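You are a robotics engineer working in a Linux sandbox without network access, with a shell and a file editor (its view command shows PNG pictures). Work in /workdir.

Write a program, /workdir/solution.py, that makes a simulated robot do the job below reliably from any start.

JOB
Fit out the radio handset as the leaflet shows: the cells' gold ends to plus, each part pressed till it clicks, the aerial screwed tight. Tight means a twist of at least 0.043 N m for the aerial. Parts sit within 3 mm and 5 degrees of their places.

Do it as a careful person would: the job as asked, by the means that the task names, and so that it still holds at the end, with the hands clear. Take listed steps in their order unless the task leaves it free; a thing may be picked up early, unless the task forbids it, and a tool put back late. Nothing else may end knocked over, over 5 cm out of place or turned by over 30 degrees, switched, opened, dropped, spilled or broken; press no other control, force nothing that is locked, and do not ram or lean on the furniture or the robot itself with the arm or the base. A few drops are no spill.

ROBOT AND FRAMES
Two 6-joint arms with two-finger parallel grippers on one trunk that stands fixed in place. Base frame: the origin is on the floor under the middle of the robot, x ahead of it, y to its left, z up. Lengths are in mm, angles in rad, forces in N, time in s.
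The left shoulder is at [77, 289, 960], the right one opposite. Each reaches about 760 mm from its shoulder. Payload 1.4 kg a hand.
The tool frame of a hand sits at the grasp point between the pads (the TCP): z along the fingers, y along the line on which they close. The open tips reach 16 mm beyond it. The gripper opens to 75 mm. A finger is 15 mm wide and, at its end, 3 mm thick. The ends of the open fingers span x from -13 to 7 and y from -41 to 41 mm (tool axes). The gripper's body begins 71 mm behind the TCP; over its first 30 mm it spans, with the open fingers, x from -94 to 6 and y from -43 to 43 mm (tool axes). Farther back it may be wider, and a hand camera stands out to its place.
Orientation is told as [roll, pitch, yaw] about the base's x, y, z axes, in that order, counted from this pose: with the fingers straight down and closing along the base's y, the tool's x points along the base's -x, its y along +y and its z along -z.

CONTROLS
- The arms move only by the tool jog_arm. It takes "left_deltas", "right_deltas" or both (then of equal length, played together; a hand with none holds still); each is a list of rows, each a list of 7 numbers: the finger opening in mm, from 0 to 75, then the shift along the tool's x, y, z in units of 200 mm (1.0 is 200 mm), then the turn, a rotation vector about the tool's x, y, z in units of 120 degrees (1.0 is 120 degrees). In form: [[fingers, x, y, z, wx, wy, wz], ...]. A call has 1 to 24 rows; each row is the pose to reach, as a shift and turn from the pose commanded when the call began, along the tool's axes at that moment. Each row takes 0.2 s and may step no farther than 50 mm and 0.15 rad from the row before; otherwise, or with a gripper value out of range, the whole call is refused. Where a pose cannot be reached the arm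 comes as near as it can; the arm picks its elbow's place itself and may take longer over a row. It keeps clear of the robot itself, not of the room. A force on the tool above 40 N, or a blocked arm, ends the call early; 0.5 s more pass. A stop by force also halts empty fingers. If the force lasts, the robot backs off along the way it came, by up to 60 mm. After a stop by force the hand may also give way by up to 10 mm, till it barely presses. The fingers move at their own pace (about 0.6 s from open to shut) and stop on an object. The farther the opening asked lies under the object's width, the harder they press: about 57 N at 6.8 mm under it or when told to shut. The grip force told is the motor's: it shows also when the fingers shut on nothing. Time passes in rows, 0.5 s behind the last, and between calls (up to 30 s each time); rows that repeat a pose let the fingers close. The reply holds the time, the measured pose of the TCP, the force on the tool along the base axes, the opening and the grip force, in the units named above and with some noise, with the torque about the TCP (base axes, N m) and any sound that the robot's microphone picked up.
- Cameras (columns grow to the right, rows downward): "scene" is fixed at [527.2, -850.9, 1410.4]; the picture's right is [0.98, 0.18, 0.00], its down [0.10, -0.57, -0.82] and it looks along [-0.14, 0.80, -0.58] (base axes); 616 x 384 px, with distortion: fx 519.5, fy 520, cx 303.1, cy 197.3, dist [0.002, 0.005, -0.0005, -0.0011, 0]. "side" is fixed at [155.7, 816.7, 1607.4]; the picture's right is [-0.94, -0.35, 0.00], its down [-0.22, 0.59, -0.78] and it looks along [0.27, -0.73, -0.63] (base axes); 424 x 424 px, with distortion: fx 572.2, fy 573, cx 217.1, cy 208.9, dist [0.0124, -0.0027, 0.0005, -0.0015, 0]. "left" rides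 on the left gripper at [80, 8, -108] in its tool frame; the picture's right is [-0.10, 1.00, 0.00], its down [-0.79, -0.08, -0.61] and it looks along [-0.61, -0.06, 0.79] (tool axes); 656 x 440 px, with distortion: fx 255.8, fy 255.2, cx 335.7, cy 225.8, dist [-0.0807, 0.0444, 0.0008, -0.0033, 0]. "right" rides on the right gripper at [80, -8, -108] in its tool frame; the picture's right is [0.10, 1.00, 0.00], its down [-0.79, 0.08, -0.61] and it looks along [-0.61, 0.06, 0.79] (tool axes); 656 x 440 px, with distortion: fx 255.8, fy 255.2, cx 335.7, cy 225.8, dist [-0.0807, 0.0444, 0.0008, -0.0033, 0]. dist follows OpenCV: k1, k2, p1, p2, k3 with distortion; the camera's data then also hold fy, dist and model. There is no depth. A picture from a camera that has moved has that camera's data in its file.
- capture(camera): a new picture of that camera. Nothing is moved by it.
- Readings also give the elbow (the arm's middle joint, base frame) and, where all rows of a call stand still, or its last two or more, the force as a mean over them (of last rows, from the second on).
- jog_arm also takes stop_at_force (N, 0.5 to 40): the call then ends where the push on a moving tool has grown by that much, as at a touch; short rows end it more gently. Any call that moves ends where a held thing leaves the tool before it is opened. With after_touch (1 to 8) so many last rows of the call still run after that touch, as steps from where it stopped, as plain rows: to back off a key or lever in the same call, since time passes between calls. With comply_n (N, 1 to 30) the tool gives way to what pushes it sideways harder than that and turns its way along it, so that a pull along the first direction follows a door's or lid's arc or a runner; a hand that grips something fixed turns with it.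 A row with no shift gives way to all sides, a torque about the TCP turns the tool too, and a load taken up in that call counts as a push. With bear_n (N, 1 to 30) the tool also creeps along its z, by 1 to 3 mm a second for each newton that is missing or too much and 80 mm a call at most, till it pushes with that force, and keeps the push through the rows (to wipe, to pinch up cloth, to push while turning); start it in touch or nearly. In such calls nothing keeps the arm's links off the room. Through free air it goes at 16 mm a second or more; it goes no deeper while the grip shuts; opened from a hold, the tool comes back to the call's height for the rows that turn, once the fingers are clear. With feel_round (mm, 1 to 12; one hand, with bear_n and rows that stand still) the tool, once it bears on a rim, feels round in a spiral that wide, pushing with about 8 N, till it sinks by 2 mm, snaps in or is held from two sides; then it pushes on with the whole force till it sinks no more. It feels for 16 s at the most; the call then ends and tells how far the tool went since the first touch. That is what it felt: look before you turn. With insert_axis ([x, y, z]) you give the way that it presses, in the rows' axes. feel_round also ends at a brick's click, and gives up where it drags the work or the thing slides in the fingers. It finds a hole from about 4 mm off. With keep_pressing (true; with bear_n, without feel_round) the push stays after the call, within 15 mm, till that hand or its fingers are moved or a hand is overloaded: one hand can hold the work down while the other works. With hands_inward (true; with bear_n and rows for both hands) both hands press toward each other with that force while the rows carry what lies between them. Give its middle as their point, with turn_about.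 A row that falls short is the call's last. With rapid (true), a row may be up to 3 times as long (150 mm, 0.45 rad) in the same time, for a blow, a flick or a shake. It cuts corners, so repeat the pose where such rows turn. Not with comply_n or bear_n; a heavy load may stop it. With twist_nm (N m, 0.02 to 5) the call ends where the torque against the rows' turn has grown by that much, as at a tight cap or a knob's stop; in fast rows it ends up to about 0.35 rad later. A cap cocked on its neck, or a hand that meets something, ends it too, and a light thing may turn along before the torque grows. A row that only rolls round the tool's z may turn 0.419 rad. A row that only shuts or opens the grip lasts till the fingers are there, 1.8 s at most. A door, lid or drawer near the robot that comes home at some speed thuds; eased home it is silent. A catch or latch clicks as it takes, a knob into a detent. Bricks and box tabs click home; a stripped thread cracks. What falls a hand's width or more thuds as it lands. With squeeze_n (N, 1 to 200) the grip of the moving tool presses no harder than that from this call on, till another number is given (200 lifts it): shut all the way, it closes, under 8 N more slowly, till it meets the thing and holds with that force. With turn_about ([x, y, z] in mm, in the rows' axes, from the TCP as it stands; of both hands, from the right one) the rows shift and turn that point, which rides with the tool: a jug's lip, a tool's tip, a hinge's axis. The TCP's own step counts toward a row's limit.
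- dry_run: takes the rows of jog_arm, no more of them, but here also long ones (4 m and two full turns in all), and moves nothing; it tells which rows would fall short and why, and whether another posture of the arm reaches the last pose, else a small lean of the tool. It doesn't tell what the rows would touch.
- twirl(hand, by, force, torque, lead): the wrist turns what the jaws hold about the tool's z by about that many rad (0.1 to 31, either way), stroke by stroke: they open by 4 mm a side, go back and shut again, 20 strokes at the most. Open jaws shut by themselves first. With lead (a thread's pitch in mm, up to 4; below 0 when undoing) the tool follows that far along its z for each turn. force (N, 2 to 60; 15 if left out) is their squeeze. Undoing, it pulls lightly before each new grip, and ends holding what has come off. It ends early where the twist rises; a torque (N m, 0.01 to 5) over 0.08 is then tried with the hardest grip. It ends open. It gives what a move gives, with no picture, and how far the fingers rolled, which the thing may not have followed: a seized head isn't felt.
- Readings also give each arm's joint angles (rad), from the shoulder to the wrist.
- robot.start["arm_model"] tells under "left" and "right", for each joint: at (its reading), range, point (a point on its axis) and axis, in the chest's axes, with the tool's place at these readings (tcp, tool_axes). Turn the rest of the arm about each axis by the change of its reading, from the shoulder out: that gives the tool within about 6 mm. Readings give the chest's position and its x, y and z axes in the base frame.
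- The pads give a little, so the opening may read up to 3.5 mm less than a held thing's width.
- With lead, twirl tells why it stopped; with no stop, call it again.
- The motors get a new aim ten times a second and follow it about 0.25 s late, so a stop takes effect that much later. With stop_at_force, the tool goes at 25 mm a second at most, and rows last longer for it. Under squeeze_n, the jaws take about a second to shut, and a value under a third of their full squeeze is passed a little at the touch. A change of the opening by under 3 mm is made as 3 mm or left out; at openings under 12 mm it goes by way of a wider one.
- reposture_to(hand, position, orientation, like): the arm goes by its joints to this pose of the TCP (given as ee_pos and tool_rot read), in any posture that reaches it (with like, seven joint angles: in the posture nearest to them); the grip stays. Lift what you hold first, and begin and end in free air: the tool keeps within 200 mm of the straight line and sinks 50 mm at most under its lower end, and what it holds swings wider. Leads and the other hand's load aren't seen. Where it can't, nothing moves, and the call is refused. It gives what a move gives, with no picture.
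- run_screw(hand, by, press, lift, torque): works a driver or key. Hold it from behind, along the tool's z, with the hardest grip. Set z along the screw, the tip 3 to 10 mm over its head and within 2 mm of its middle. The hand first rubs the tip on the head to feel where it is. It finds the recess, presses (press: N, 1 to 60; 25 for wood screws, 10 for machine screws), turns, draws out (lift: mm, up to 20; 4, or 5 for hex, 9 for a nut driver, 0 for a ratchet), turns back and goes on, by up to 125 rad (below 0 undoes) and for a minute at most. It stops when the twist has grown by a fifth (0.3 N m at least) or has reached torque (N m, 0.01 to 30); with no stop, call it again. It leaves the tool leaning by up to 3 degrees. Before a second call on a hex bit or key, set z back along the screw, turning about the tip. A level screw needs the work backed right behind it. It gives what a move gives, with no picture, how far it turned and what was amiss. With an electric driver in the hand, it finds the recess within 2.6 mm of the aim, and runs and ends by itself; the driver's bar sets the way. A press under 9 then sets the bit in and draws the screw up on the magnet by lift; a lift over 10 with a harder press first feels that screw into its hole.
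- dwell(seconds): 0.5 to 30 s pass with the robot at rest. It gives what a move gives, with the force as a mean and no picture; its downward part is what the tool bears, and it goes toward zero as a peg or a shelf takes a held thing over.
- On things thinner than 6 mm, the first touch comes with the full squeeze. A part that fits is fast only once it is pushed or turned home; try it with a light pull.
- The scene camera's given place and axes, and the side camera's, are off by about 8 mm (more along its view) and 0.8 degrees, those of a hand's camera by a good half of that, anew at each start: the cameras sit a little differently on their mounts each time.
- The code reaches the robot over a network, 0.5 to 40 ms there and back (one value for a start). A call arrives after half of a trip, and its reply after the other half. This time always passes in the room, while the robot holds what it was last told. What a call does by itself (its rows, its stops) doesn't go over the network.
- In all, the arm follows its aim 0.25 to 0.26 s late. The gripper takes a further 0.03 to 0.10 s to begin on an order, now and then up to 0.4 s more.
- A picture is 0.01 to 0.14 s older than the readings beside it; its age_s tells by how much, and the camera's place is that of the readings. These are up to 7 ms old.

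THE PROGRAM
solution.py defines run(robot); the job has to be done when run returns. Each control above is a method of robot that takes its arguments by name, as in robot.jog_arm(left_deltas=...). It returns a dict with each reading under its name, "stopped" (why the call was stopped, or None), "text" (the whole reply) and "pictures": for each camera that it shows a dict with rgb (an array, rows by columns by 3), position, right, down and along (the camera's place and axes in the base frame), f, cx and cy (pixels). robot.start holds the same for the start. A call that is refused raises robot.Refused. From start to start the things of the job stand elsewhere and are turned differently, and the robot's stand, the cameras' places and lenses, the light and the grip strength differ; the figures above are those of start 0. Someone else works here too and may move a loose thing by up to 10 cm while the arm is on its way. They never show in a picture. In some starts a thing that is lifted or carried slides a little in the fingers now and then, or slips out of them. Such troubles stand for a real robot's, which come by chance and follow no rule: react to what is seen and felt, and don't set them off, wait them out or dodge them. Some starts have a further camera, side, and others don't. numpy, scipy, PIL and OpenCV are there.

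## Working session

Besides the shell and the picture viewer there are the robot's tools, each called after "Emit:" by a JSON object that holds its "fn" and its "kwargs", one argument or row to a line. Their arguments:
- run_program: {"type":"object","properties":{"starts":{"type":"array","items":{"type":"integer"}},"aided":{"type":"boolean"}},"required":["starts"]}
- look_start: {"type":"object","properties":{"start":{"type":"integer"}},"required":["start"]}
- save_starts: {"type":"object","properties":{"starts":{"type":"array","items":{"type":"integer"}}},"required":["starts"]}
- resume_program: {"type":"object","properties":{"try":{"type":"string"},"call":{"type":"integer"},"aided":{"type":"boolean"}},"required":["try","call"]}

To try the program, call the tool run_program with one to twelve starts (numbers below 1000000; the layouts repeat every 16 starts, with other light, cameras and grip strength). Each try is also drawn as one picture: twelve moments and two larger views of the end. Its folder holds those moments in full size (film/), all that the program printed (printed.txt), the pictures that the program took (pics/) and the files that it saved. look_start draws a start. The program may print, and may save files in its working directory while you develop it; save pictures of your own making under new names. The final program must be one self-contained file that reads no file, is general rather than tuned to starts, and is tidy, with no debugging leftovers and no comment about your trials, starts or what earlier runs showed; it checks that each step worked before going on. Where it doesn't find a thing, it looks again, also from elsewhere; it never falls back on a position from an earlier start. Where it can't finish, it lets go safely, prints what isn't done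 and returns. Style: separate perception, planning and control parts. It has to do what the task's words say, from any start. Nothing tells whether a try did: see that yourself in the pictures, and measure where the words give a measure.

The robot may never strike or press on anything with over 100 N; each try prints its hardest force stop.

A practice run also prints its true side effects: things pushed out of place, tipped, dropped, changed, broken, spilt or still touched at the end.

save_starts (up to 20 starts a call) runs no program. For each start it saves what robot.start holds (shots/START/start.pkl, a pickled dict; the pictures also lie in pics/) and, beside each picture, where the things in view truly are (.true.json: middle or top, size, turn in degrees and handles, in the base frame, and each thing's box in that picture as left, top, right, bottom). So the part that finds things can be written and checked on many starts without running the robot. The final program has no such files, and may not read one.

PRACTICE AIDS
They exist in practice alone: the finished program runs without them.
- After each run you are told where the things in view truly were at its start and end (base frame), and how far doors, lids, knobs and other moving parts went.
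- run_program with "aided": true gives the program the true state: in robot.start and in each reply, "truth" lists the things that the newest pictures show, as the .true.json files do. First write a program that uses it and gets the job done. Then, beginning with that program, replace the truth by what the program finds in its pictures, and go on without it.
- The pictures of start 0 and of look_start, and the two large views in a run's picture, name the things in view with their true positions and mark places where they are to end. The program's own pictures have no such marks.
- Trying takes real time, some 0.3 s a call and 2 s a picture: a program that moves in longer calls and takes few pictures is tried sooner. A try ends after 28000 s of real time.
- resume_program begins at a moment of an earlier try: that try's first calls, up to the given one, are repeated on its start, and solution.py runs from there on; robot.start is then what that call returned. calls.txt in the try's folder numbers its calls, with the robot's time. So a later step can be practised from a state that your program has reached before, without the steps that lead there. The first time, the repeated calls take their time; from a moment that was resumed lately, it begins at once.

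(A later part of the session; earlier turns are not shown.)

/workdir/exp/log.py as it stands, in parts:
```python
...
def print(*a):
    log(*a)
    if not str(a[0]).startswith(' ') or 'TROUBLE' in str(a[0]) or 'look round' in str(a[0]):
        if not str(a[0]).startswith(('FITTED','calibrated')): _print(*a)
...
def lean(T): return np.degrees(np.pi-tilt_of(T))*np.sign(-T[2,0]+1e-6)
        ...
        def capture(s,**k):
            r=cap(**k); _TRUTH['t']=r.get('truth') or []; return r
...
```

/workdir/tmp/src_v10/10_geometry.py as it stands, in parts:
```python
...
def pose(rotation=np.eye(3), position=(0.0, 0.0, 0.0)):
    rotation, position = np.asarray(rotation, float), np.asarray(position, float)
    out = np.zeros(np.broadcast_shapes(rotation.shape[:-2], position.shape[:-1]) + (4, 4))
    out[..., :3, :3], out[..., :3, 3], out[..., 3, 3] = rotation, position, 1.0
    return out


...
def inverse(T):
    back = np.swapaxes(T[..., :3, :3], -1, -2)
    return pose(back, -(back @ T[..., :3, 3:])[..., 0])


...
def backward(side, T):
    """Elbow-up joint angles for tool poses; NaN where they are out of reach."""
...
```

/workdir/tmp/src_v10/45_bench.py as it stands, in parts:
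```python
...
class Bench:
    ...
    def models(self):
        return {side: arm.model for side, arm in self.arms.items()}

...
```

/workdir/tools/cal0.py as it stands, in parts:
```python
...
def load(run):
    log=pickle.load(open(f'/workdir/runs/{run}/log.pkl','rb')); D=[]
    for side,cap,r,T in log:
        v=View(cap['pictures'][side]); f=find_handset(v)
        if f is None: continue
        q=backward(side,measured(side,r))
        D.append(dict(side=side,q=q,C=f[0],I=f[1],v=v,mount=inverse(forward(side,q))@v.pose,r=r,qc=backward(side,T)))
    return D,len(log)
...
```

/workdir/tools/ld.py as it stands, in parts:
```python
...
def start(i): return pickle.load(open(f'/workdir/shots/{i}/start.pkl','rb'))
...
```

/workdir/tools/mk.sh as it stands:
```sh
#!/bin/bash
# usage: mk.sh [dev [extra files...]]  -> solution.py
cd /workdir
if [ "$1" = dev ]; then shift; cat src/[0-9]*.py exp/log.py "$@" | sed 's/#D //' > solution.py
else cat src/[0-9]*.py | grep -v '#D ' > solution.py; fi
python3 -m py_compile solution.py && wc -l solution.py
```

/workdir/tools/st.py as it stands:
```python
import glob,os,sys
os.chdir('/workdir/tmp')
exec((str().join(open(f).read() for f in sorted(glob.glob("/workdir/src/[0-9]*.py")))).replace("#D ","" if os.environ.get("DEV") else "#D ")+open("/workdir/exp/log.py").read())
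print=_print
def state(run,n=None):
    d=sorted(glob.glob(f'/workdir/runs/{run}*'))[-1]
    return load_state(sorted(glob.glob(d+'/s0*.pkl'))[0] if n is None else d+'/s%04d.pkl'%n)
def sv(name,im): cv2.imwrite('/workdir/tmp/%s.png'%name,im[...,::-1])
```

```bash
cd /workdir && awk '/FITTED cover/{p=1} p{print}' runs/060_start401/log.txt | grep -v 'held False\|handset moved\|path\| trim \|fits\|\[d' | cut -c1-150 | head -40; cat > solution.py <<'E'
import cv2
def run(robot):
    print(robot.start['text'])
    for c in ('scene','side','right'):
        try: cv2.imwrite('x_%s.png'%c,robot.capture(camera=c)['pictures'][c]['rgb'][...,::-1])
        except Exception as e: print(e)
E
```

```text
FITTED cover clock 376.4
  @183 
  take crystal left cost 11.8 lean 30 skew 0.0 opening 36 [344.6 221.4 743.2]
    part [ 0.2  0.5 -0.1  0.0  0.1 -0.2]
    part [-0.8 -0.2 -0.1  0.1  0.1  0.4]
    part [-0.2  0.1 -0.0  0.0  0.2 -0.4]
    part [ 0.2  0.0 -0.0  0.1  0.1  0.3]
    width 14.6 of 16.0 [-7.3  0.3  3.7  0.4 -1.7  0.3]
    held True [-2.8  0.0 -4.8] [-0.0  4.4  0.1] w 14.6
  @205 
  deliver crystal relay lean -54 [508.5 146.6 812.7] cost 410
  @217 
  take crystal left cost 1.9 lean 22 skew 0.0 opening 36 [510.6 137.7 803.3]
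    part [-0.1 -4.5 -0.0 -0.1 -0.0  1.9]
    part [-0.8 -0.2 -0.1 -0.0 -0.1  3.1]
    part [ 0.3 -0.0 -0.1 -0.1 -0.0 -2.5]
    part [-0.2 -0.2 -0.1 -0.1 -0.1  3.3]
    width 15.0 of 16.0 [-0.2  1.5  0.5  1.2 -0.2  3.0]
    pull [ 2.2 -2.2 15.9] [-2.9  1.3 17.5] [-0.2  0.1 -1.9]
  @239 
  deliver crystal seat lean 22 [574.1 111.4 799.1] cost 1
    trimmed [ 1.9 -2.4  8.5] [-1.6  0.1 -0.1] [-2.5  0.7 -0.6] w 15.0 
    lowered [ 2.1 -2.8  7.6] [-1.7  0.0 -0.1] [-2.6  0.9  1.4] w 15.0 
    sunk [ 1.9 -3.9  5.7] [-1.7  0.0  0.1] [ 5.5 -0.2  8.8] w 15.0 
    try [0.0 0.0] sight [0.1 1.0] height 5.7
    pull [ 2.6 -3.3 12.2] [-4.3  0.5 14.0] [ 0.6 -0.3 -2.7]
    trimmed [-1.8  2.2 14.0] [-0.6 -0.2  0.3] [-0.6 -0.0 -0.1] w 15.0 
    lowered [ 0.4 -0.5  6.2] [-1.3 -0.9  0.2] [-2.9  1.5  3.2] w 15.0 
    sunk [-0.7 -1.2  5.7] [-1.3 -0.7  0.5] [ 3.5 -0.9  7.2] w 15.0 
    try [-0.5  0.8] sight [0.1 1.0] height 5.7
    pull [ 1.5 -1.5 15.1] [-1.8  0.1 16.6] [ 0.6 -0.5 -2.2]
    trimmed [-2.3  3.4 15.6] [ 1.3  0.4 -0.2] [-0.7  0.3 -0.2] w 15.0 
    lowered [-0.5  1.1  7.3] [ 0.6 -0.2 -0.2] [-3.8  0.9  2.6] w 15.0 
    sunk [-0.7  0.7  6.9] [ 0.5 -0.2 -0.1] [ 3.7 -0.3  7.6] w 15.0 
    try [-0.6  1.7] sight [0.1 1.0] height 6.9
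    pull [ 3.6 -4.7 10.7] [-4.8  1.1 13.5] [ 0.1 -0.2 -2.8]
    trimmed [-2.0  1.0 13.3] [0.0 0.4 0.1] [ 2.1 -0.6  0.2] w 15.0 
    lowered [-1.0 -0.4  6.6] [-0.4 -0.1  0.1] [-5.3  1.8  0.0] w 15.0 
    sunk [-1.6 -0.8  5.9] [-0.5 -0.1  0.3] [0.4 0.5 6.7] w 15.0 
    try [-1.0 -0.6] sight [0.1 1.0] height 5.9
```

Emit:
{"fn": "resume_program", "kwargs": {
  "try": "059_start401",
  "call": 217
}}

```text
start 401: the program ran to its end; ended at 463 s after 3 calls; force stops 1, the hardest at 40 N; side effects: none; picture: runs/061_start401/film.png
truly, at the start (base frame, mm): radio handset middle [522.0, 122.0, 767.0], turned -148.0 degrees; green cell middle [470.0, -12.0, 752.0], turned -93.0 degrees; green cell middle [447.0, -125.0, 747.0], turned 16.0 degrees; cell cover middle [352.0, 49.0, 752.0], turned 43.0 degrees; crystal middle [346.0, 222.0, 744.0], turned -102.0 degrees; red stick knob middle [389.0, 289.0, 750.0], turned 104.0 degrees; blue stick knob middle [544.0, 309.0, 750.0], turned 7.0 degrees; aerial middle [492.0, -62.0, 798.0], turned -90.0 degrees; yellow two-by-two sloped brick middle [405.0, -315.0, 752.0], turned 87.0 degrees; toy wheel middle [485.0, -411.0, 754.0], turned to 0.0 degrees (shut 0.0, open 360.0); red two-by-two sloped brick middle [480.0, -315.0, 752.0], turned 92.0 degrees; black two-by-two sloped brick middle [405.0, -225.0, 752.0], turned 94.0 degrees; toy wheel middle [485.0, -509.0, 754.0], turned to 0.0 degrees (shut 0.0, open 360.0); dark grey wheeled base middle [525.0, -460.0, 758.0], turned -90.0 degrees; black two-by-two sloped brick middle [480.0, -225.0, 752.0], turned 97.0 degrees; toy wheel middle [565.0, -411.0, 754.0], turned to 0.0 degrees (shut 0.0, open 360.0)
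truly, at the end (base frame, mm): radio handset middle [520.0, 123.0, 767.0], turned -148.0 degrees; green cell middle [501.0, 153.0, 782.0], turned -145.0 degrees; green cell middle [517.0, 128.0, 781.0], turned -147.0 degrees; cell cover middle [509.0, 140.0, 782.0], turned 32.0 degrees; crystal middle [346.0, 222.0, 744.0], turned -102.0 degrees; red stick knob middle [389.0, 289.0, 750.0], turned 104.0 degrees; blue stick knob middle [544.0, 309.0, 750.0], turned 7.0 degrees; aerial middle [492.0, -62.0, 798.0], turned -90.0 degrees; cell holder middle [440.0, -62.0, 750.0], turned -90.0 degrees; yellow two-by-two sloped brick middle [405.0, -315.0, 752.0], turned 87.0 degrees; black two-by-two sloped brick middle [405.0, -225.0, 752.0], turned 94.0 degrees; red two-by-two sloped brick middle [480.0, -315.0, 752.0], turned 92.0 degrees; black two-by-two sloped brick middle [480.0, -225.0, 752.0], turned 97.0 degrees; toy wheel middle [485.0, -411.0, 754.0], turned to 0.0 degrees (shut 0.0, open 360.0); dark grey wheeled base middle [525.0, -460.0, 758.0], turned -90.0 degrees; grey two-by-four building plate middle [555.0, -315.0, 745.0], turned -82.0 degrees
truly, parts that move: toy wheel turns from 0 (shut) to 360 (open) degrees: 0 at the start, 0 to 0 on the way, 0 at the end; toy wheel turns from 0 (shut) to 360 (open) degrees: 0 at the start, 0 to 0 on the way, 0 at the end; toy wheel turns from 0 (shut) to 360 (open) degrees: 0 at the start, 0 to 0 on the way, 0 at the end; toy wheel turns from 0 (shut) to 360 (open) degrees: 0 at the start, 0 to 0 on the way, 0 at the end
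clock: 463.2
left_ee_pos: [328.6, 226.6, 761.9]
left_tool_rot: [-0.014, -0.546, -0.145]
left_force: [-0.7, 0.6, 2.4]
left_mean force: [-0.82, 1.3, 2.68]
left_wrist_torque: [-0.08, 0.02, -0.11]
left_width: 44.2
left_grip_force: 0.1
left_joint angles: [0.283, 0.232, 0.0, 2.697, -0.33, 1.628, 0.119]
left_elbow: [138.2, 277.3, 1217.0]
right_ee_pos: [319.5, -311.2, 1085.6]
right_tool_rot: [-0.03, -0.56, 0.03]
right_force: [0.0, 0.9, 0.0]
right_mean force: [0.07, 0.34, 0.06]
right_wrist_torque: [-0.02, 0.02, 0.02]
right_width: 19.7
right_grip_force: 0.1
right_joint angles: [-0.038, -0.314, 0.0, 1.71, 1.183, 1.564, -0.058]
right_elbow: [-1.0, -297.9, 1210.9]
left joints allow a turn about the tool's z of: [2.269, -1.92]
chest position: [-0.1, -0.1, 960.0]
chest axes: [[1.0, 0.0, 0.0001], [0.0, 1.0, 0.0], [-0.0001, 0.0, 1.0]]
stops so far: 1, the hardest at 40 N
```

```bash
cd /workdir && python3 - <<'E'
import cv2,numpy as np,glob
ims=[cv2.imread(f) for f in sorted(glob.glob('runs/061_start401/x_s*.png'))]
ims=[cv2.resize(i,None,fx=760/i.shape[0],fy=760/i.shape[0],interpolation=cv2.INTER_CUBIC) for i in ims]
cv2.imwrite('tmp/a.png',np.uint8(255*(np.hstack(ims)/255)**.65))
E
```

```text
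(no output)
```

View /workdir/tmp/a.png

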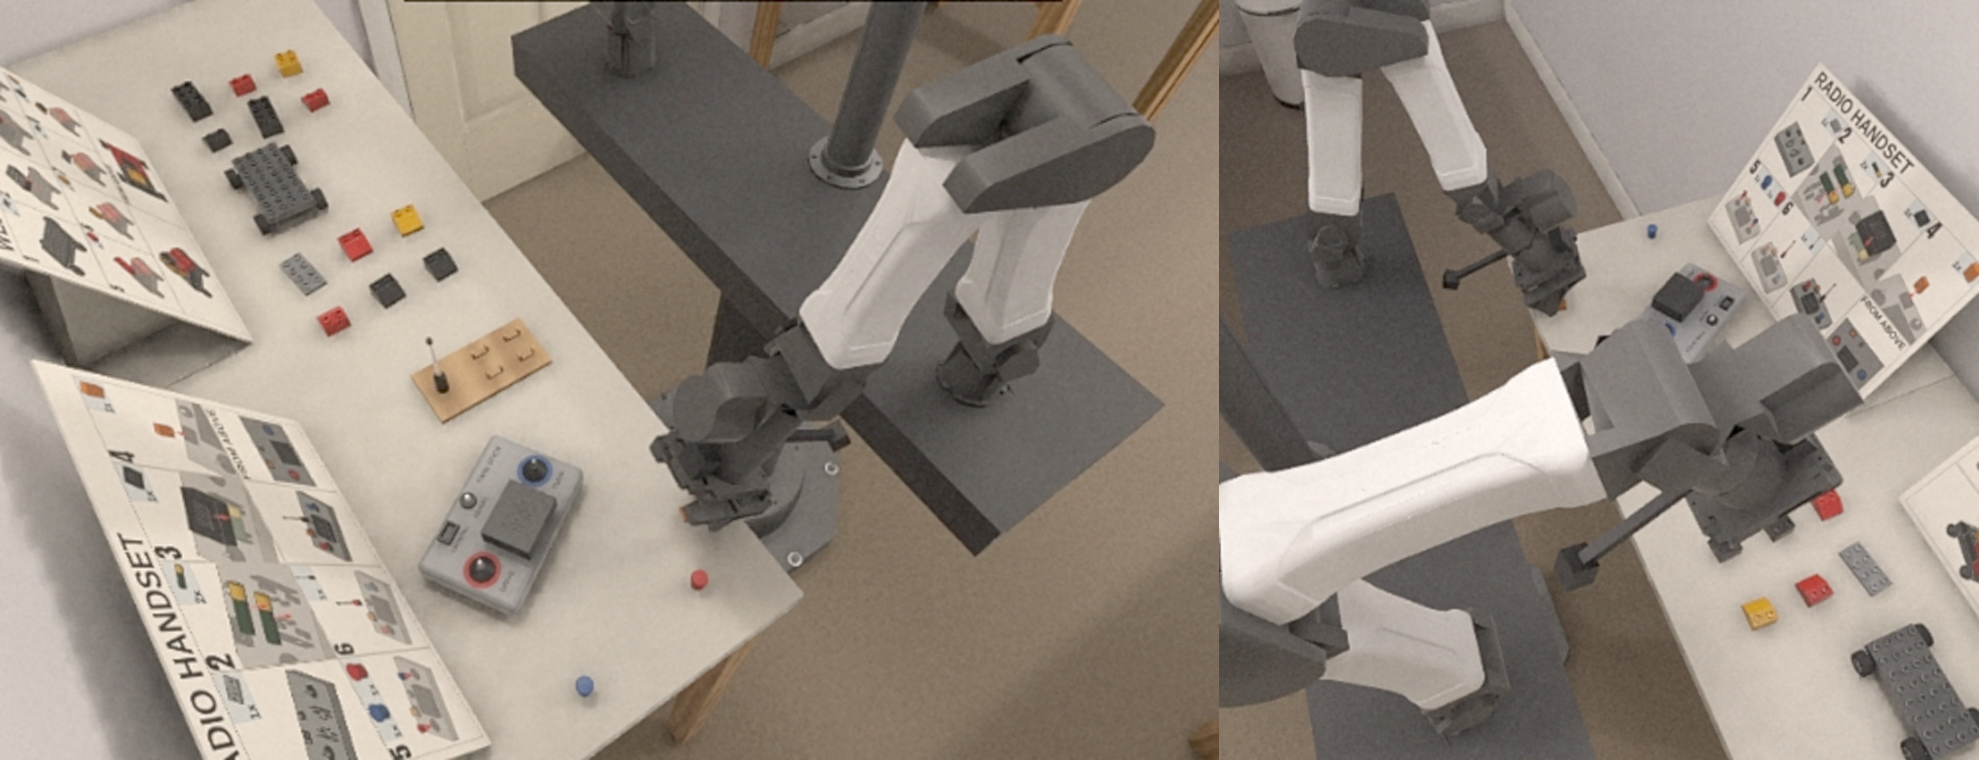

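Emit:
{"fn": "resume_program", "kwargs": {
  "try": "059_start401",
  "call": 215
}}

```text
start 401: the program ran to its end; ended at 461 s after 3 calls; force stops 1, the hardest at 40 N; side effects: none; picture: runs/062_start401/film.png
truly, at the start (base frame, mm): radio handset middle [522.0, 122.0, 767.0], turned -148.0 degrees; green cell middle [470.0, -12.0, 752.0], turned -93.0 degrees; green cell middle [447.0, -125.0, 747.0], turned 16.0 degrees; cell cover middle [352.0, 49.0, 752.0], turned 43.0 degrees; crystal middle [346.0, 222.0, 744.0], turned -102.0 degrees; red stick knob middle [389.0, 289.0, 750.0], turned 104.0 degrees; blue stick knob middle [544.0, 309.0, 750.0], turned 7.0 degrees; aerial middle [492.0, -62.0, 798.0], turned -90.0 degrees; yellow two-by-two sloped brick middle [405.0, -315.0, 752.0], turned 87.0 degrees; toy wheel middle [485.0, -411.0, 754.0], turned to 0.0 degrees (shut 0.0, open 360.0); red two-by-two sloped brick middle [480.0, -315.0, 752.0], turned 92.0 degrees; black two-by-two sloped brick middle [405.0, -225.0, 752.0], turned 94.0 degrees; toy wheel middle [485.0, -509.0, 754.0], turned to 0.0 degrees (shut 0.0, open 360.0); dark grey wheeled base middle [525.0, -460.0, 758.0], turned -90.0 degrees; black two-by-two sloped brick middle [480.0, -225.0, 752.0], turned 97.0 degrees; toy wheel middle [565.0, -411.0, 754.0], turned to 0.0 degrees (shut 0.0, open 360.0)
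truly, at the end (base frame, mm): radio handset middle [520.0, 123.0, 767.0], turned -148.0 degrees; green cell middle [501.0, 153.0, 782.0], turned -145.0 degrees; green cell middle [517.0, 128.0, 781.0], turned -147.0 degrees; cell cover middle [509.0, 140.0, 782.0], turned 32.0 degrees; crystal middle [346.0, 222.0, 744.0], turned -102.0 degrees; red stick knob middle [389.0, 289.0, 750.0], turned 104.0 degrees; blue stick knob middle [544.0, 309.0, 750.0], turned 7.0 degrees; aerial middle [492.0, -62.0, 798.0], turned -90.0 degrees; cell holder middle [440.0, -62.0, 750.0], turned -90.0 degrees; yellow two-by-two sloped brick middle [405.0, -315.0, 752.0], turned 87.0 degrees; black two-by-two sloped brick middle [405.0, -225.0, 752.0], turned 94.0 degrees; red two-by-two sloped brick middle [480.0, -315.0, 752.0], turned 92.0 degrees; black two-by-two sloped brick middle [480.0, -225.0, 752.0], turned 97.0 degrees; toy wheel middle [485.0, -411.0, 754.0], turned to 0.0 degrees (shut 0.0, open 360.0); dark grey wheeled base middle [525.0, -460.0, 758.0], turned -90.0 degrees; grey two-by-four building plate middle [555.0, -315.0, 745.0], turned -82.0 degrees
truly, parts that move: toy wheel turns from 0 (shut) to 360 (open) degrees: 0 at the start, 0 to 0 on the way, 0 at the end; toy wheel turns from 0 (shut) to 360 (open) degrees: 0 at the start, 0 to 0 on the way, 0 at the end; toy wheel turns from 0 (shut) to 360 (open) degrees: 0 at the start, 0 to 0 on the way, 0 at the end; toy wheel turns from 0 (shut) to 360 (open) degrees: 0 at the start, 0 to 0 on the way, 0 at the end
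clock: 461.0
left_ee_pos: [328.3, 224.5, 761.6]
left_tool_rot: [-0.028, -0.545, -0.143]
left_force: [-1.2, 0.1, 4.9]
left_wrist_torque: [-0.13, 0.08, -0.08]
left_width: 36.0
left_grip_force: 0.0
left_joint angles: [0.283, 0.236, 0.0, 2.697, -0.333, 1.616, 0.12]
left_elbow: [138.0, 276.8, 1217.1]
right_ee_pos: [320.0, -311.1, 1085.6]
right_tool_rot: [-0.03, -0.56, 0.03]
right_force: [0.5, 0.9, 0.4]
right_wrist_torque: [-0.01, 0.03, -0.02]
right_width: 19.7
right_grip_force: 0.0
right_joint angles: [-0.038, -0.314, 0.0, 1.71, 1.185, 1.564, -0.058]
right_elbow: [-0.9, -298.1, 1210.9]
left joints allow a turn about the tool's z of: [2.269, -1.92]
chest position: [-0.1, -0.1, 960.0]
chest axes: [[1.0, 0.0, 0.0001], [0.0, 1.0, 0.0], [-0.0001, 0.0, 1.0]]
stops so far: 1, the hardest at 40 N
stopped in row 9 (left hand): the force on the tool passed its limit at 40 N (the readings are from after the stop); the commanded pose is now the measured one
```

```bash
cd /workdir && tools/mk.sh && cat > tmp/t5.py <<'E'
exec(open('/workdir/tools/st.py').read())
import json
np.set_printoptions(precision=3,floatmode='fixed')
b=state('060',183); m=b.models['left']
def cam(f):
    j=json.load(open(f)); return pose(Rotation.from_matrix(np.array([j['right'],j['down'],j['along']]).T).as_matrix(),j['position'])
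for n in ('259','264','273','278','286','293','298','301','310','313','319','324'):
    T=cam('/workdir/runs/059_start401/pics/%s_left.json'%n)@inverse(m.told_mount); print('059',n,backward('left',T),T[:3,3].round(1),'%.0f'%lean(T))
for f in sorted(glob.glob('/workdir/runs/060_start401/pics/*_left.json')):
    T=cam(f)@inverse(m.told_mount); q=backward('left',T)
    if q[2]>2.5: print('060',f[-13:-10],q,T[:3,3].round(1),'%.0f'%lean(T))
out=[]
for d in sorted(glob.glob('/workdir/runs/0[345]*')):
    fs=sorted(glob.glob(d+'/pics/*_left.json')+glob.glob(d+'/pics/*_right.json'))
    for f in fs:
        side='left' if 'left' in f else 'right'
        try: q=backward(side,cam(f)@inverse(b.models[side].told_mount))
        except Exception: continue
        if q[2]>2.55: out.append((q[2],f[14:],q))
print(len(out))
for e,f,q in sorted(out,key=lambda x:-x[0])[:40]: print(f,q)
E
python3 tmp/t5.py
```

```text
2491 solution.py
059 259 [ 0.393  0.041  2.740 -0.250  1.845  0.438] [327.000 218.500 796.900] 38
059 264 [ 0.381  0.258  2.782 -0.530  1.830  0.417] [330.100 219.100 760.700] 39
059 273 [ 0.176  0.043  2.757 -0.294  1.366 -0.219] [328.600 227.500 795.300] 38
059 278 [ 0.191  0.261  2.789 -0.565  1.370 -0.205] [332.000 222.600 761.100] 39
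059 286 [ 0.306  0.068  2.970 -0.747  1.625  0.100] [323.400 221.500 794.600] 49
059 293 [ 0.300  0.437  2.970 -1.155  1.635  0.112] [333.500 221.400 761.700] 51
059 298 [ 0.299  0.419  2.978 -1.134  1.634  0.111] [329.600 222.700 761.800] 50
059 301 [ 0.301  0.413  2.983 -1.130  1.632  0.109] [328.000 222.500 762.100] 50
059 310 [0.155 0.983 1.347 1.310 1.435 0.250] [359.000 219.400 793.200] -30
059 313 [0.147 1.080 1.334 1.226 1.427 0.270] [361.600 219.600 753.500] -30
059 319 [0.156 1.000 1.338 1.315 1.431 0.263] [358.000 218.200 790.000] -30
059 324 [0.128 1.058 1.381 1.196 1.407 0.305] [357.800 221.300 753.400] -30
060 220 [ 0.276  0.053  2.645 -0.111  1.592  0.105] [331.600 222.100 800.600] 32
060 227 [ 0.267  0.242  2.690 -0.332  1.588  0.095] [329.200 224.800 760.800] 31
060 233 [ 0.278  0.245  2.689 -0.339  1.597  0.106] [329.900 222.800 760.700] 31
060 238 [ 0.270  0.248  2.686 -0.336  1.589  0.096] [330.500 223.800 760.300] 31
060 241 [ 0.270  0.084  2.644 -0.171  1.587  0.094] [341.000 220.800 798.400] 34
35
059_start401/pics/301_left.json [ 0.301  0.413  2.983 -1.130  1.632  0.109]
059_start401/pics/298_left.json [ 0.299  0.419  2.978 -1.134  1.634  0.111]
059_start401/pics/293_left.json [ 0.300  0.437  2.970 -1.155  1.635  0.112]
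059_start401/pics/286_left.json [ 0.306  0.068  2.970 -0.747  1.625  0.100]
059_start401/pics/278_left.json [ 0.191  0.261  2.789 -0.565  1.370 -0.205]
059_start401/pics/264_left.json [ 0.381  0.258  2.782 -0.530  1.830  0.417]
059_start401/pics/273_left.json [ 0.176  0.043  2.757 -0.294  1.366 -0.219]
059_start401/pics/259_left.json [ 0.393  0.041  2.740 -0.250  1.845  0.438]
049_start33/pics/235_left.json [ 0.275  0.244  2.693 -0.348  1.600  0.117]
043_start17/pics/231_left.json [ 0.276  0.246  2.692 -0.352  1.595  0.107]
059_start401/pics/248_left.json [ 0.273  0.242  2.690 -0.336  1.596  0.098]
057_start305/pics/258_left.json [ 0.272  0.245  2.690 -0.347  1.591  0.094]
052_start209/pics/242_left.json [ 0.273  0.245  2.687 -0.339  1.599  0.116]
049_start33/pics/238_left.json [ 0.275  0.248  2.686 -0.346  1.594  0.108]
043_start17/pics/234_left.json [ 0.278  0.076  2.649 -0.146  1.596  0.106]
052_start209/pics/245_left.json [ 0.275  0.071  2.648 -0.143  1.599  0.113]
059_start401/pics/241_left.json [ 0.278  0.051  2.648 -0.113  1.596  0.113]
057_start305/pics/252_left.json [ 0.269  0.048  2.648 -0.112  1.588  0.103]
057_start305/pics/261_left.json [ 0.274  0.073  2.645 -0.142  1.590  0.093]
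043_start17/pics/224_left.json [ 0.276  0.049  2.643 -0.109  1.592  0.107]
049_start33/pics/241_left.json [ 0.275  0.078  2.642 -0.147  1.593  0.102]
049_start33/pics/228_left.json [ 0.275  0.053  2.639 -0.108  1.594  0.116]
052_start209/pics/235_left.json [ 0.272  0.053  2.639 -0.109  1.589  0.114]
053_start220/pics/623_left.json [ 0.788 -0.773  2.621  0.541  1.807  0.406]
053_start227/pics/273_left.json [ 0.132  0.388  2.582 -0.431  1.443 -0.093]
059_start403/pics/249_left.json [ 0.128  0.390  2.576 -0.426  1.432 -0.112]
044_start35/pics/253_left.json [ 0.130  0.391  2.574 -0.430  1.443 -0.097]
053_start227/pics/277_left.json [ 0.127  0.390  2.574 -0.425  1.438 -0.105]
056_start243/pics/248_left.json [ 0.127  0.394  2.571 -0.430  1.435 -0.101]
052_start211/pics/257_left.json [ 0.125  0.394  2.568 -0.424  1.425 -0.117]
053_start220/pics/811_left.json [ 0.805 -0.618  2.562  0.657  1.568 -1.644]
059_start403/pics/252_left.json [ 0.128  0.399  2.556 -0.415  1.432 -0.112]
056_start243/pics/253_left.json [ 0.126  0.403  2.552 -0.418  1.428 -0.117]
044_start35/pics/256_left.json [ 0.127  0.233  2.552 -0.260  1.445 -0.096]
053_start220/pics/890_left.json [ 0.140 -0.575  2.552  0.490  1.088 -0.138]
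```

```bash
cd /workdir && ls && wc -l src/* solution.py && cat src/32_holds.py
```

```text
__pycache__
exp
pics
runs
shots
solution.py
src
start0
tmp
tools
    14 src/00_head.py
   167 src/10_geometry.py
   143 src/20_view.py
   163 src/21_handset.py
   109 src/23_outline.py
    24 src/24_hand.py
   138 src/25_calibration.py
   230 src/26_parts.py
    96 src/27_room.py
    54 src/30_survey.py
   266 src/31_clearance.py
   313 src/32_holds.py
   233 src/40_arm.py
   196 src/45_bench.py
   380 src/50_job.py
  2491 solution.py
  5017 total
# ======================================================================================
# Planning: how to hold a part, and by way of which resting places it gets to its seat
# ======================================================================================

# the tool's pose in the part's frame, the width between the pads, and what speaks against it
Hold = collections.namedtuple("Hold", "tool width cost")
# how a part is to be taken; with a skew the closing fingers first turn it by that angle
Grip = collections.namedtuple("Grip", "cost side hold tool skew")
# where the tool takes a part, and the pose in which that comes to rest there; without one it goes into its seat
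Goal = collections.namedtuple("Goal", "cost tool rest")
WIDE_OPEN = 75.0
FINGER_GAP = 6.0
RELAY_COST = 6.0
HOPELESS = 1e3
AERIAL_GRIP = np.array([0.0, 0.0, -33.0])
TURN_STEP, LONGEST_STROKE, SCREW_OPENING = np.radians(7.5), 13, 28.0


def tip_pose(spot, heading, lean, depth=0.0):
    """Tool pose whose fingertips reach so many mm beyond a spot."""
    return hand_pose(spot, heading, lean) @ pose(position=depth * Z - TIP_MIDDLE)


def pinches(width, headings, leans, spots, depths, cost=0.0):
    """Holds for all of these headings, leans, spots and depths; the earlier depths are the better."""
    return [Hold(tip_pose(spot, heading, lean, depth), width, cost + 0.4 * rank)
            for heading in np.radians(headings) for lean in np.radians(leans)
            for spot in spots for rank, depth in enumerate(depths)]


def aerial_pinches(leans, spare=0.0):
    """Holds on the aerial's base, as deep as they may be if its top is to stay so many mm more off the palm."""
    depths = np.minimum(5.0, 74 - spare - (AERIAL.half[2] - AERIAL_GRIP[2]) * np.cos(np.radians(leans)))
    return [Hold(tip_pose(AERIAL_GRIP, 0.0, lean, depth), 14.5, 0.1 * (5 - depth))
            for lean, depth in zip(np.radians(leans), depths)]


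def turns_about(axis, count):
    return turn(axis, np.linspace(0, 2 * np.pi, count, endpoint=False))


SOME_LEAN, FAR_LEAN = np.arange(-30, 46, 7.5), np.arange(20, 51, 5)
KNOB_HOLDS = (pinches(17.5, [0], np.arange(-150, 151, 7.5), [(0, 0, 6.5)], [7, 3.5])
              + pinches(16, [0], [-136, -128, 128, 136, 144], [(0, 0, -5)], [3], 2.0))
HOLDS = {
    CELL: (pinches(14, [0, 180], SOME_LEAN, [(0, 0, 0)], [4.5, 3, 2])
           + pinches(14, [0, 180], FAR_LEAN, [(-17, 0, 0), (17, 0, 0)], [3], 4.0)
           + pinches(14, [0, 180], [35, 40, 44, 47, 50], [(-21, 0, 0), (21, 0, 0)], [2, 0], 7.0)
           + pinches(50, [90, 270], [0], [(0, 0, 0)], [3, 1.5], 2.0)),
    COVER: (pinches(53.8, [0, 180], SOME_LEAN, [(0, 0, 3)], [7])
            + pinches(64.8, [90, 270], SOME_LEAN, [(0, 0, 3)], [7], 0.4)
            + pinches(53.8, [0, 180], FAR_LEAN, [(-22, 0, 4), (22, 0, 4)], [5], 4.0)
            + pinches(64.8, [90, 270], FAR_LEAN, [(0, -17, 4), (0, 17, 4)], [5], 4.0)
            + pinches(53.8, [0, 180], FAR_LEAN[2:], [(-29, 0, 6), (29, 0, 6)], [4], 7.0)
            + pinches(64.8, [90, 270], FAR_LEAN[2:], [(0, -23, 6), (0, 23, 6)], [4], 7.0)),
    CRYSTAL: (pinches(16, [90], np.arange(-90, 90, 7.5), [(0, 0, 6)], [4, 2, 0])
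              + pinches(16, [90], [-50, -45, -41], [(0, 0, 6)], [-2.5], 3.0)
              + [hold._replace(tool=turn(X, np.pi / 2) @ hold.tool)
                 for hold in pinches(24, [0], SOME_LEAN, [(0, 0, 0)], [2, 0], 1.0)
                 + pinches(24, [0], [40, 45, 49], [(-2, 0, 0)], [-2.5], 4.0)]),
    RED_KNOB: KNOB_HOLDS,
    BLUE_KNOB: KNOB_HOLDS,
    AERIAL: (aerial_pinches(np.r_[-135:-44:7.5, 22.5:136:7.5])
             + pinches(4.8, [0], np.r_[-120:-66:7.5, 67.5:136:7.5], np.outer((-8, 6, 20, 34), Z), [3, 1.5], 6.0)),
}
SCREW_HOLDS = aerial_pinches([28, 34, 40, 46], 2.0)
# the turns of a part that make no difference to it
SYMMETRIES = {
    CELL: turns_about(X, 36),
    COVER: turns_about(Z, 2),
    CRYSTAL: np.concatenate([turns_about(Z, 2), turns_about(Z, 2) @ turn(X, np.pi)]),
    RED_KNOB: turns_about(Z, 36),
    BLUE_KNOB: turns_about(Z, 36),
    AERIAL: turns_about(Z, 36),
}


def pose_costs(model, tools, opening, world, boxes):
    """What speaks against bringing the tool down to each of these poses. Where the hand banks, its lower finger may
    brush the table till it shuts."""
    costs = np.full(tools.shape[:-2], HOPELESS)
    slant, bank = np.pi - tilt_of(tools), np.abs(tools[..., 2, 1])
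    usable = (slant < 1.1) & (bank < 0.36)
    q = model.solve(tools[usable])
    room = np.minimum(model.room(q), model.room(model.solve(shift(z=25) @ tools[usable] @ shift(z=3))) + 0.02)
    centres, radii = arm_balls(model, q[room > 0.06], hand_balls(opening))
    usable[usable], room = room > 0.06, room[room > 0.06]
    radii = radii + np.clip(0.5 * (radii - 2.5), 0, 4)
    gap = np.minimum(clearance(centres, radii, boxes + robot_boxes(model.side), 5.0),
                     3 * (height_over(centres, radii, world.table) + FINGER_GAP * bank[usable]) + 0.5)
    costs[usable] = np.where(gap > 0, 0.1 / (room - 0.03) + 1.5 * slant[usable] ** 2 + 8 * bank[usable]
                             + 1.5 / (np.abs(gap) + 0.5), HOPELESS)
    for T in world.mishaps[model.side]:
        apart = tools[usable] - T
        costs[usable] += 2.5 * ((np.linalg.norm(apart[:, :2, 3], axis=1) < 30)
                                & (np.linalg.norm(apart[:, :3, :3], axis=(1, 2)) < 0.45))
    return costs


def skewed_width(width, skew):
    """How far the fingers have to open for a part that lies askew between them."""
    return width / np.cos(skew) + 20 * np.abs(np.tan(skew))


def squared(held, planned):
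    """A part's pose in the tool frame once the pads have centred it and lined it up as in the planned pose."""
    swing = untwist(held @ inverse(planned))[4]
    return shift(held[0, 3], planned[1, 3], held[2, 3]) @ turn(Y, swing) @ pose(planned[:3, :3])


def resting_places(world, part, count=6):
    """Poses in which a part may be put down for a new grip, on free spots between the other things."""
    kind, spots = part.kind, world.ground
    if part.in_way_of is not None:
        spots = spots[np.linalg.norm(spots - part.in_way_of, axis=1) > 220]
    gap = clearance(spots[:, None] + 8 * Z, np.array([np.linalg.norm(kind.half[:2])]), world.boxes(part),
                    max(50.0, 2 * kind.half[2]))
    spots, gap = spots[gap > 14], gap[gap > 14]
    stretch = np.linalg.norm(spots[:, None, :2] - ARM_BASE[:2] * ((1, 1), (1, -1)), axis=-1)
    to_seat = np.linalg.norm(spots - (world.handset @ part.seat)[:3, 3], axis=1)
    worth = gap - np.maximum(stretch - 480, 0) @ (0.15, 0.15) - np.maximum(stretch.min(1) - 480, 0) - 0.05 * to_seat
    chosen = []
    while len(chosen) < count and len(spots):
        chosen.append(spots[worth.argmax()])
        keep = np.linalg.norm(spots - chosen[-1], axis=1) > 60
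        spots, worth = spots[keep], worth[keep]
    if kind is CRYSTAL:
        chosen += [apply(T, other.half * Z) for other, T in world.others(part) if other is COVER]
    if kind is AERIAL and tilt_of(part.pose) < 0.3:
        rests = kind.rests[:1]
    elif kind.axis is Z:
        rests = [kind.rests[0], *(turns_about(Z, 8) @ kind.rests[-1])]
    else:
        headings = turn(Z, np.radians(np.arange(0, 360 if kind is CELL else 180, 22.5)))
        rests = [T @ rest for T in headings for rest in kind.rests[:2]]
    return np.array([pose(position=spot) @ rest for spot in chosen for rest in rests]).reshape(-1, 4, 4)


class Route:
    """The cheapest series of grips that brings a loose part to its seat, as if the things that are ignored were gone.
    A part that is in another's way goes to a resting place first."""

    def __init__(self, models, world, part, *ignored):
        self.models, self.world, self.part = models, world, part
        self.holds, self.boxes = HOLDS[part.kind], world.boxes(part, *ignored)
        self.hold_cost = np.array([hold.cost for hold in self.holds])
        self.out_of_turn = 0.0 if part.in_way_of is None else HOPELESS

    def costs(self, side, places, holds, play=2 * FINGER_GAP, skew=0.0):
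        """For each place and hold: the least cost over the part's symmetries, and the tool's pose for it."""
        if len(places) > 1 and len(places) * len(holds) > 500:
            halves = [self.costs(side, half, holds, play, skew) for half in np.array_split(places, 2)]
            return tuple(map(np.concatenate, zip(*halves)))
        tools = places[:, None, None] @ SYMMETRIES[self.part.kind] @ np.array([hold.tool for hold in holds])[:, None]
        if skew:
            tools = about(apply(tools, TIP_MIDDLE[None])[..., 0, :], skew) @ tools
        costs, widths = np.full(tools.shape[:3], HOPELESS), skewed_width(np.array([hold.width for hold in holds]), skew)
        for width in set(widths[widths < WIDE_OPEN - FINGER_GAP]):
            costs[:, widths == width] = pose_costs(self.models[side], tools[:, widths == width],
                                                   min(width + play, WIDE_OPEN), self.world, self.boxes)
        return costs.min(-1), np.take_along_axis(tools, costs.argmin(-1)[..., None, None, None], 2)[:, :, 0]

    def seating(self, side, holds):
        """For each hold the cost of bringing the part to its best stop, and the tool's pose there."""
        costs, tools = self.costs(side, self.world.handset @ self.part.stops, holds, 5.0)
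        off_centre = np.array([hold.cost > 3 for hold in holds])
        grazing_view = np.maximum(-tools[..., 2, 0] - 0.55, 0)
        costs = 1.5 * costs + 8 * off_centre + 30 * grazing_view
        return costs.min(0), tools[costs.argmin(0), np.arange(len(holds))]

    def seat_cost(self):
        return {side: self.seating(side, self.holds)[0] for side in self.models}

    def relays(self):
        """Resting places, what it costs to go on from each, and each arm's costs for each hold there."""
        places = resting_places(self.world, self.part)
        costs = {side: self.costs(side, places, self.holds)[0] for side in self.models}
        onward = np.full(len(places), HOPELESS)
        for _ in range(3):
            onward = RELAY_COST + np.min([(costs[side] + self.hold_cost + self.finish(side, costs, onward)).min(1)
                                          for side in costs], 0)
        return places, onward, costs

    def finish(self, side, costs, onward, toll=0.0):
        """For each hold the cost of going on, to a resting place or, with a toll, to the seat."""
        return np.minimum(self.seat_cost[side] + toll, (costs[side] + onward[:, None]).min(0, initial=HOPELESS))

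    def grips(self, skew, finish):
        """Each arm's best way to take the part."""
        for side in self.models:
            (costs,), (tools,) = self.costs(side, self.part.pose[None], self.holds, skew=skew)
            costs = costs + self.hold_cost + finish[side] + 8 * abs(skew)
            best = costs.argmin()
            yield Grip(costs[best], side, self.holds[best], tools[best], skew)

    def grip(self):
        """How best to take the part where it lies; None if there is no way."""
        cost = operator.attrgetter("cost")
        best = min(self.grips(0.0, self.seat_cost), key=cost)
        if best.cost + self.out_of_turn > RELAY_COST + 5:
            _, onward, costs = self.relays
            finish = {side: self.finish(side, costs, onward, self.out_of_turn) for side in self.models}
            best = min((grip for skew in (0.0, -0.3, 0.3, -0.6, 0.6) for grip in self.grips(skew, finish)), key=cost)
        if best.cost >= HOPELESS and self.holds is KNOB_HOLDS and tilt_of(self.part.pose) > 2.5:
            # a knob that stands on its head can only be laid down aslant
            best = min(self.grips(0.0, dict.fromkeys(SIDES, 0.0)), key=cost)
        return best if best.cost < HOPELESS else None

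    def relay(self, side, hold):
        """How best to put the part down from this hold; None if there is no way. As a last resort it is let go
        aslant, or a little over the table."""
        (rests, onward, _), kind = self.relays, self.part.kind
        rests = rests[:, None] @ SYMMETRIES[kind]
        for swing, height in itertools.product((0.0, 0.1, -0.1, 0.3, -0.3, 0.8, -0.8, 1.5, -1.5), (0.0, 4.0, 9.0)):
            aslant = rests @ turn(hold.tool[:3, 1], swing)
            tools = shift(z=kind.foot(rests) - kind.foot(aslant) + height) @ aslant @ hold.tool
            costs = pose_costs(self.models[side], tools, min(hold.width + 8, WIDE_OPEN), self.world, self.boxes)
            costs += np.minimum(onward, 100.0)[:, None] + 400.0 * bool(swing or height)
            if costs.min(initial=HOPELESS) < HOPELESS:
                best = np.unravel_index(costs.argmin(), costs.shape)
                return Goal(costs[best], tools[best], rests[best])
        return None

    def destination(self, side, hold, trusted=True):
        """Where the part in this hold goes now; None if it can go nowhere. A hold that is not trusted is changed
        for another if that can be done."""
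        (cost,), (tool,) = self.seating(side, [hold])
        goal = Goal(cost + self.out_of_turn + (0 if trusted else 0.3 * HOPELESS), tool, None)
        if goal.cost > RELAY_COST + 4 and (relay := self.relay(side, hold)) and relay.cost < goal.cost:
            return relay
        return goal if goal.cost < HOPELESS else None


def hindrance(models, world, part):
    """The loose part but for which a part could be brought to its seat, if there is one."""
    loose = [other for other in world.parts if other is not part and not other.seated and other.pose is not None]
    return next((other for other in loose if np.linalg.norm((other.pose - part.pose)[:2, 3]) < 220
                 and Route(models, world, part, other).grip()), None)


def lookouts(model, world, T, opening):
    """A pose over tool pose T, and then those farther back along the camera's line of sight that are free."""
    over = raised(model, T, 35)
    back = unit((over @ model.mount)[:3, 3] - apply(T, TIP_MIDDLE))
    farther = raised(model, pose(position=np.outer((45, 100), back)) @ over, 0)
    return [over, *farther[pose_costs(model, farther, opening, world, world.boxes()) < HOPELESS]]


def widest_opening(model, grip, world, boxes):
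    """The opening for the way down to a grip: as much play round the part as its neighbours allow."""
    width = skewed_width(grip.hold.width, grip.skew)
    openings = np.minimum(width + 2 * FINGER_GAP + np.array([8.0, 4.0, 0.0]), WIDE_OPEN)
    costs = [pose_costs(model, grip.tool[None], opening, world, boxes)[0] for opening in openings]
    return next(opening for opening, cost in zip(openings, costs) if cost < costs[-1] + 0.3)


def plan_poke(models, world, part, spot, opening):
    """The arm and the tool's pose, in the handset's frame, to press on a spot of a seated part, and the
    fingertips' lowest point; None if there is no way. A cell is straddled, since tips would slide off it."""
    headings = np.arange(0, 360, 180 if opening else 15)
    headings, leans, banks = np.radians(block(headings, np.arange(-22.5, 46, 7.5), (0, -7, 7, -13, 13, -19, 19))).T
    points = np.column_stack([TIP_MIDDLE[0] + 5.5 * np.sign(leans), 0 * leans, TIP + 0 * leans])
    core = pose(position=spot - part.kind.half[2] * Z * bool(opening)) @ turn(Z, headings)
    tools = core @ turn(X, banks) @ inverse(core) @ hand_pose(spot, headings, leans) @ pose(position=-points)
    costs = {side: pose_costs(model, world.handset @ shift(z=2) @ tools, opening, world, world.boxes(part))
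             + 2 * np.abs(leans) for side, model in models.items()}
    side = min(costs, key=lambda side: costs[side].min())
    best = costs[side].argmin()
    return (side, tools[best], points[best]) if costs[side][best] < HOPELESS else None


def next_aim(sight, misses):
    """Where to aim a part, from its seat's middle, after misses that each hold an aim, where the part came down on
    the rim, and how much lower than expected. The flatter the camera's line of sight, the less sure is the seat's
    place along it, and a seat that is lower lies farther along it."""
    spots, along = block(*[np.linspace(-5, 5, 41)] * 2), unit(sight[:2])
    flat = min(flatness(sight), 3.0)
    on_rim = [max(depth, -3.5) for _, _, depth in misses if depth < 4]
    beyond = spots @ along - np.clip(0.65 * flat * sum(on_rim) / (len(on_rim) + 0.5), -4.0, 4.0)
    odds = (1 + (beyond / (1.3 + 0.8 * flat)) ** 2 + (spots @ (-along[1], along[0]) / 1.4) ** 2) ** -2
    for _, landing, _ in misses:
        odds *= 1 - 0.82 * np.exp(-(np.linalg.norm(spots - landing, axis=1) / 1.25) ** 4)
    drift = sum(np.clip(landing - aim, -1.5, 1.5) for aim, landing, _ in misses) / (len(misses) + 2)
    return spots[ndimage.gaussian_filter(odds.reshape(41, 41), 3.0).argmax()] - drift


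def best_stroke(model, world, part, tool):
    """Of the turns of a tool pose about the aerial's axis, the one from which the hand can turn on clockwise
    the best: that pose, the angle of the stroke and its worth."""
    tools = about((world.handset @ part.seat)[:3, 3], np.arange(0, 2 * np.pi - 0.01, TURN_STEP)) @ tool
    costs = pose_costs(model, shift(z=1.0) @ tools, SCREW_OPENING, world, world.boxes(part))
    ahead = np.array([np.roll(costs, step) for step in range(LONGEST_STROKE + 1)])
    open_way = np.cumprod(ahead < 8.0, 0)
    steps = open_way.sum(0) - 1
    worth = steps - 2 * (ahead * open_way).sum(0) / np.maximum(steps + 1, 1)
    best = np.where(steps < 0, -costs - HOPELESS, worth).argmax()
    return tools[best], max(steps[best], 0) * TURN_STEP, worth[best]


def plan_stroke(models, world, part):
    """The arm, the tool's first pose in the handset's frame and the angle of the best stroke for screwing
    the aerial in; None if there is none."""
    options = [(side, *best_stroke(models[side], world, part, world.handset @ shift(z=1.0) @ part.seat @ hold.tool))
               for side in models for hold in SCREW_HOLDS]
    options = [option for option in options if option[2] > 0.35]
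    if not options:
        return None
    side, tool, angle, _ = max(options, key=operator.itemgetter(3))
    return side, inverse(world.handset) @ tool, angle
```

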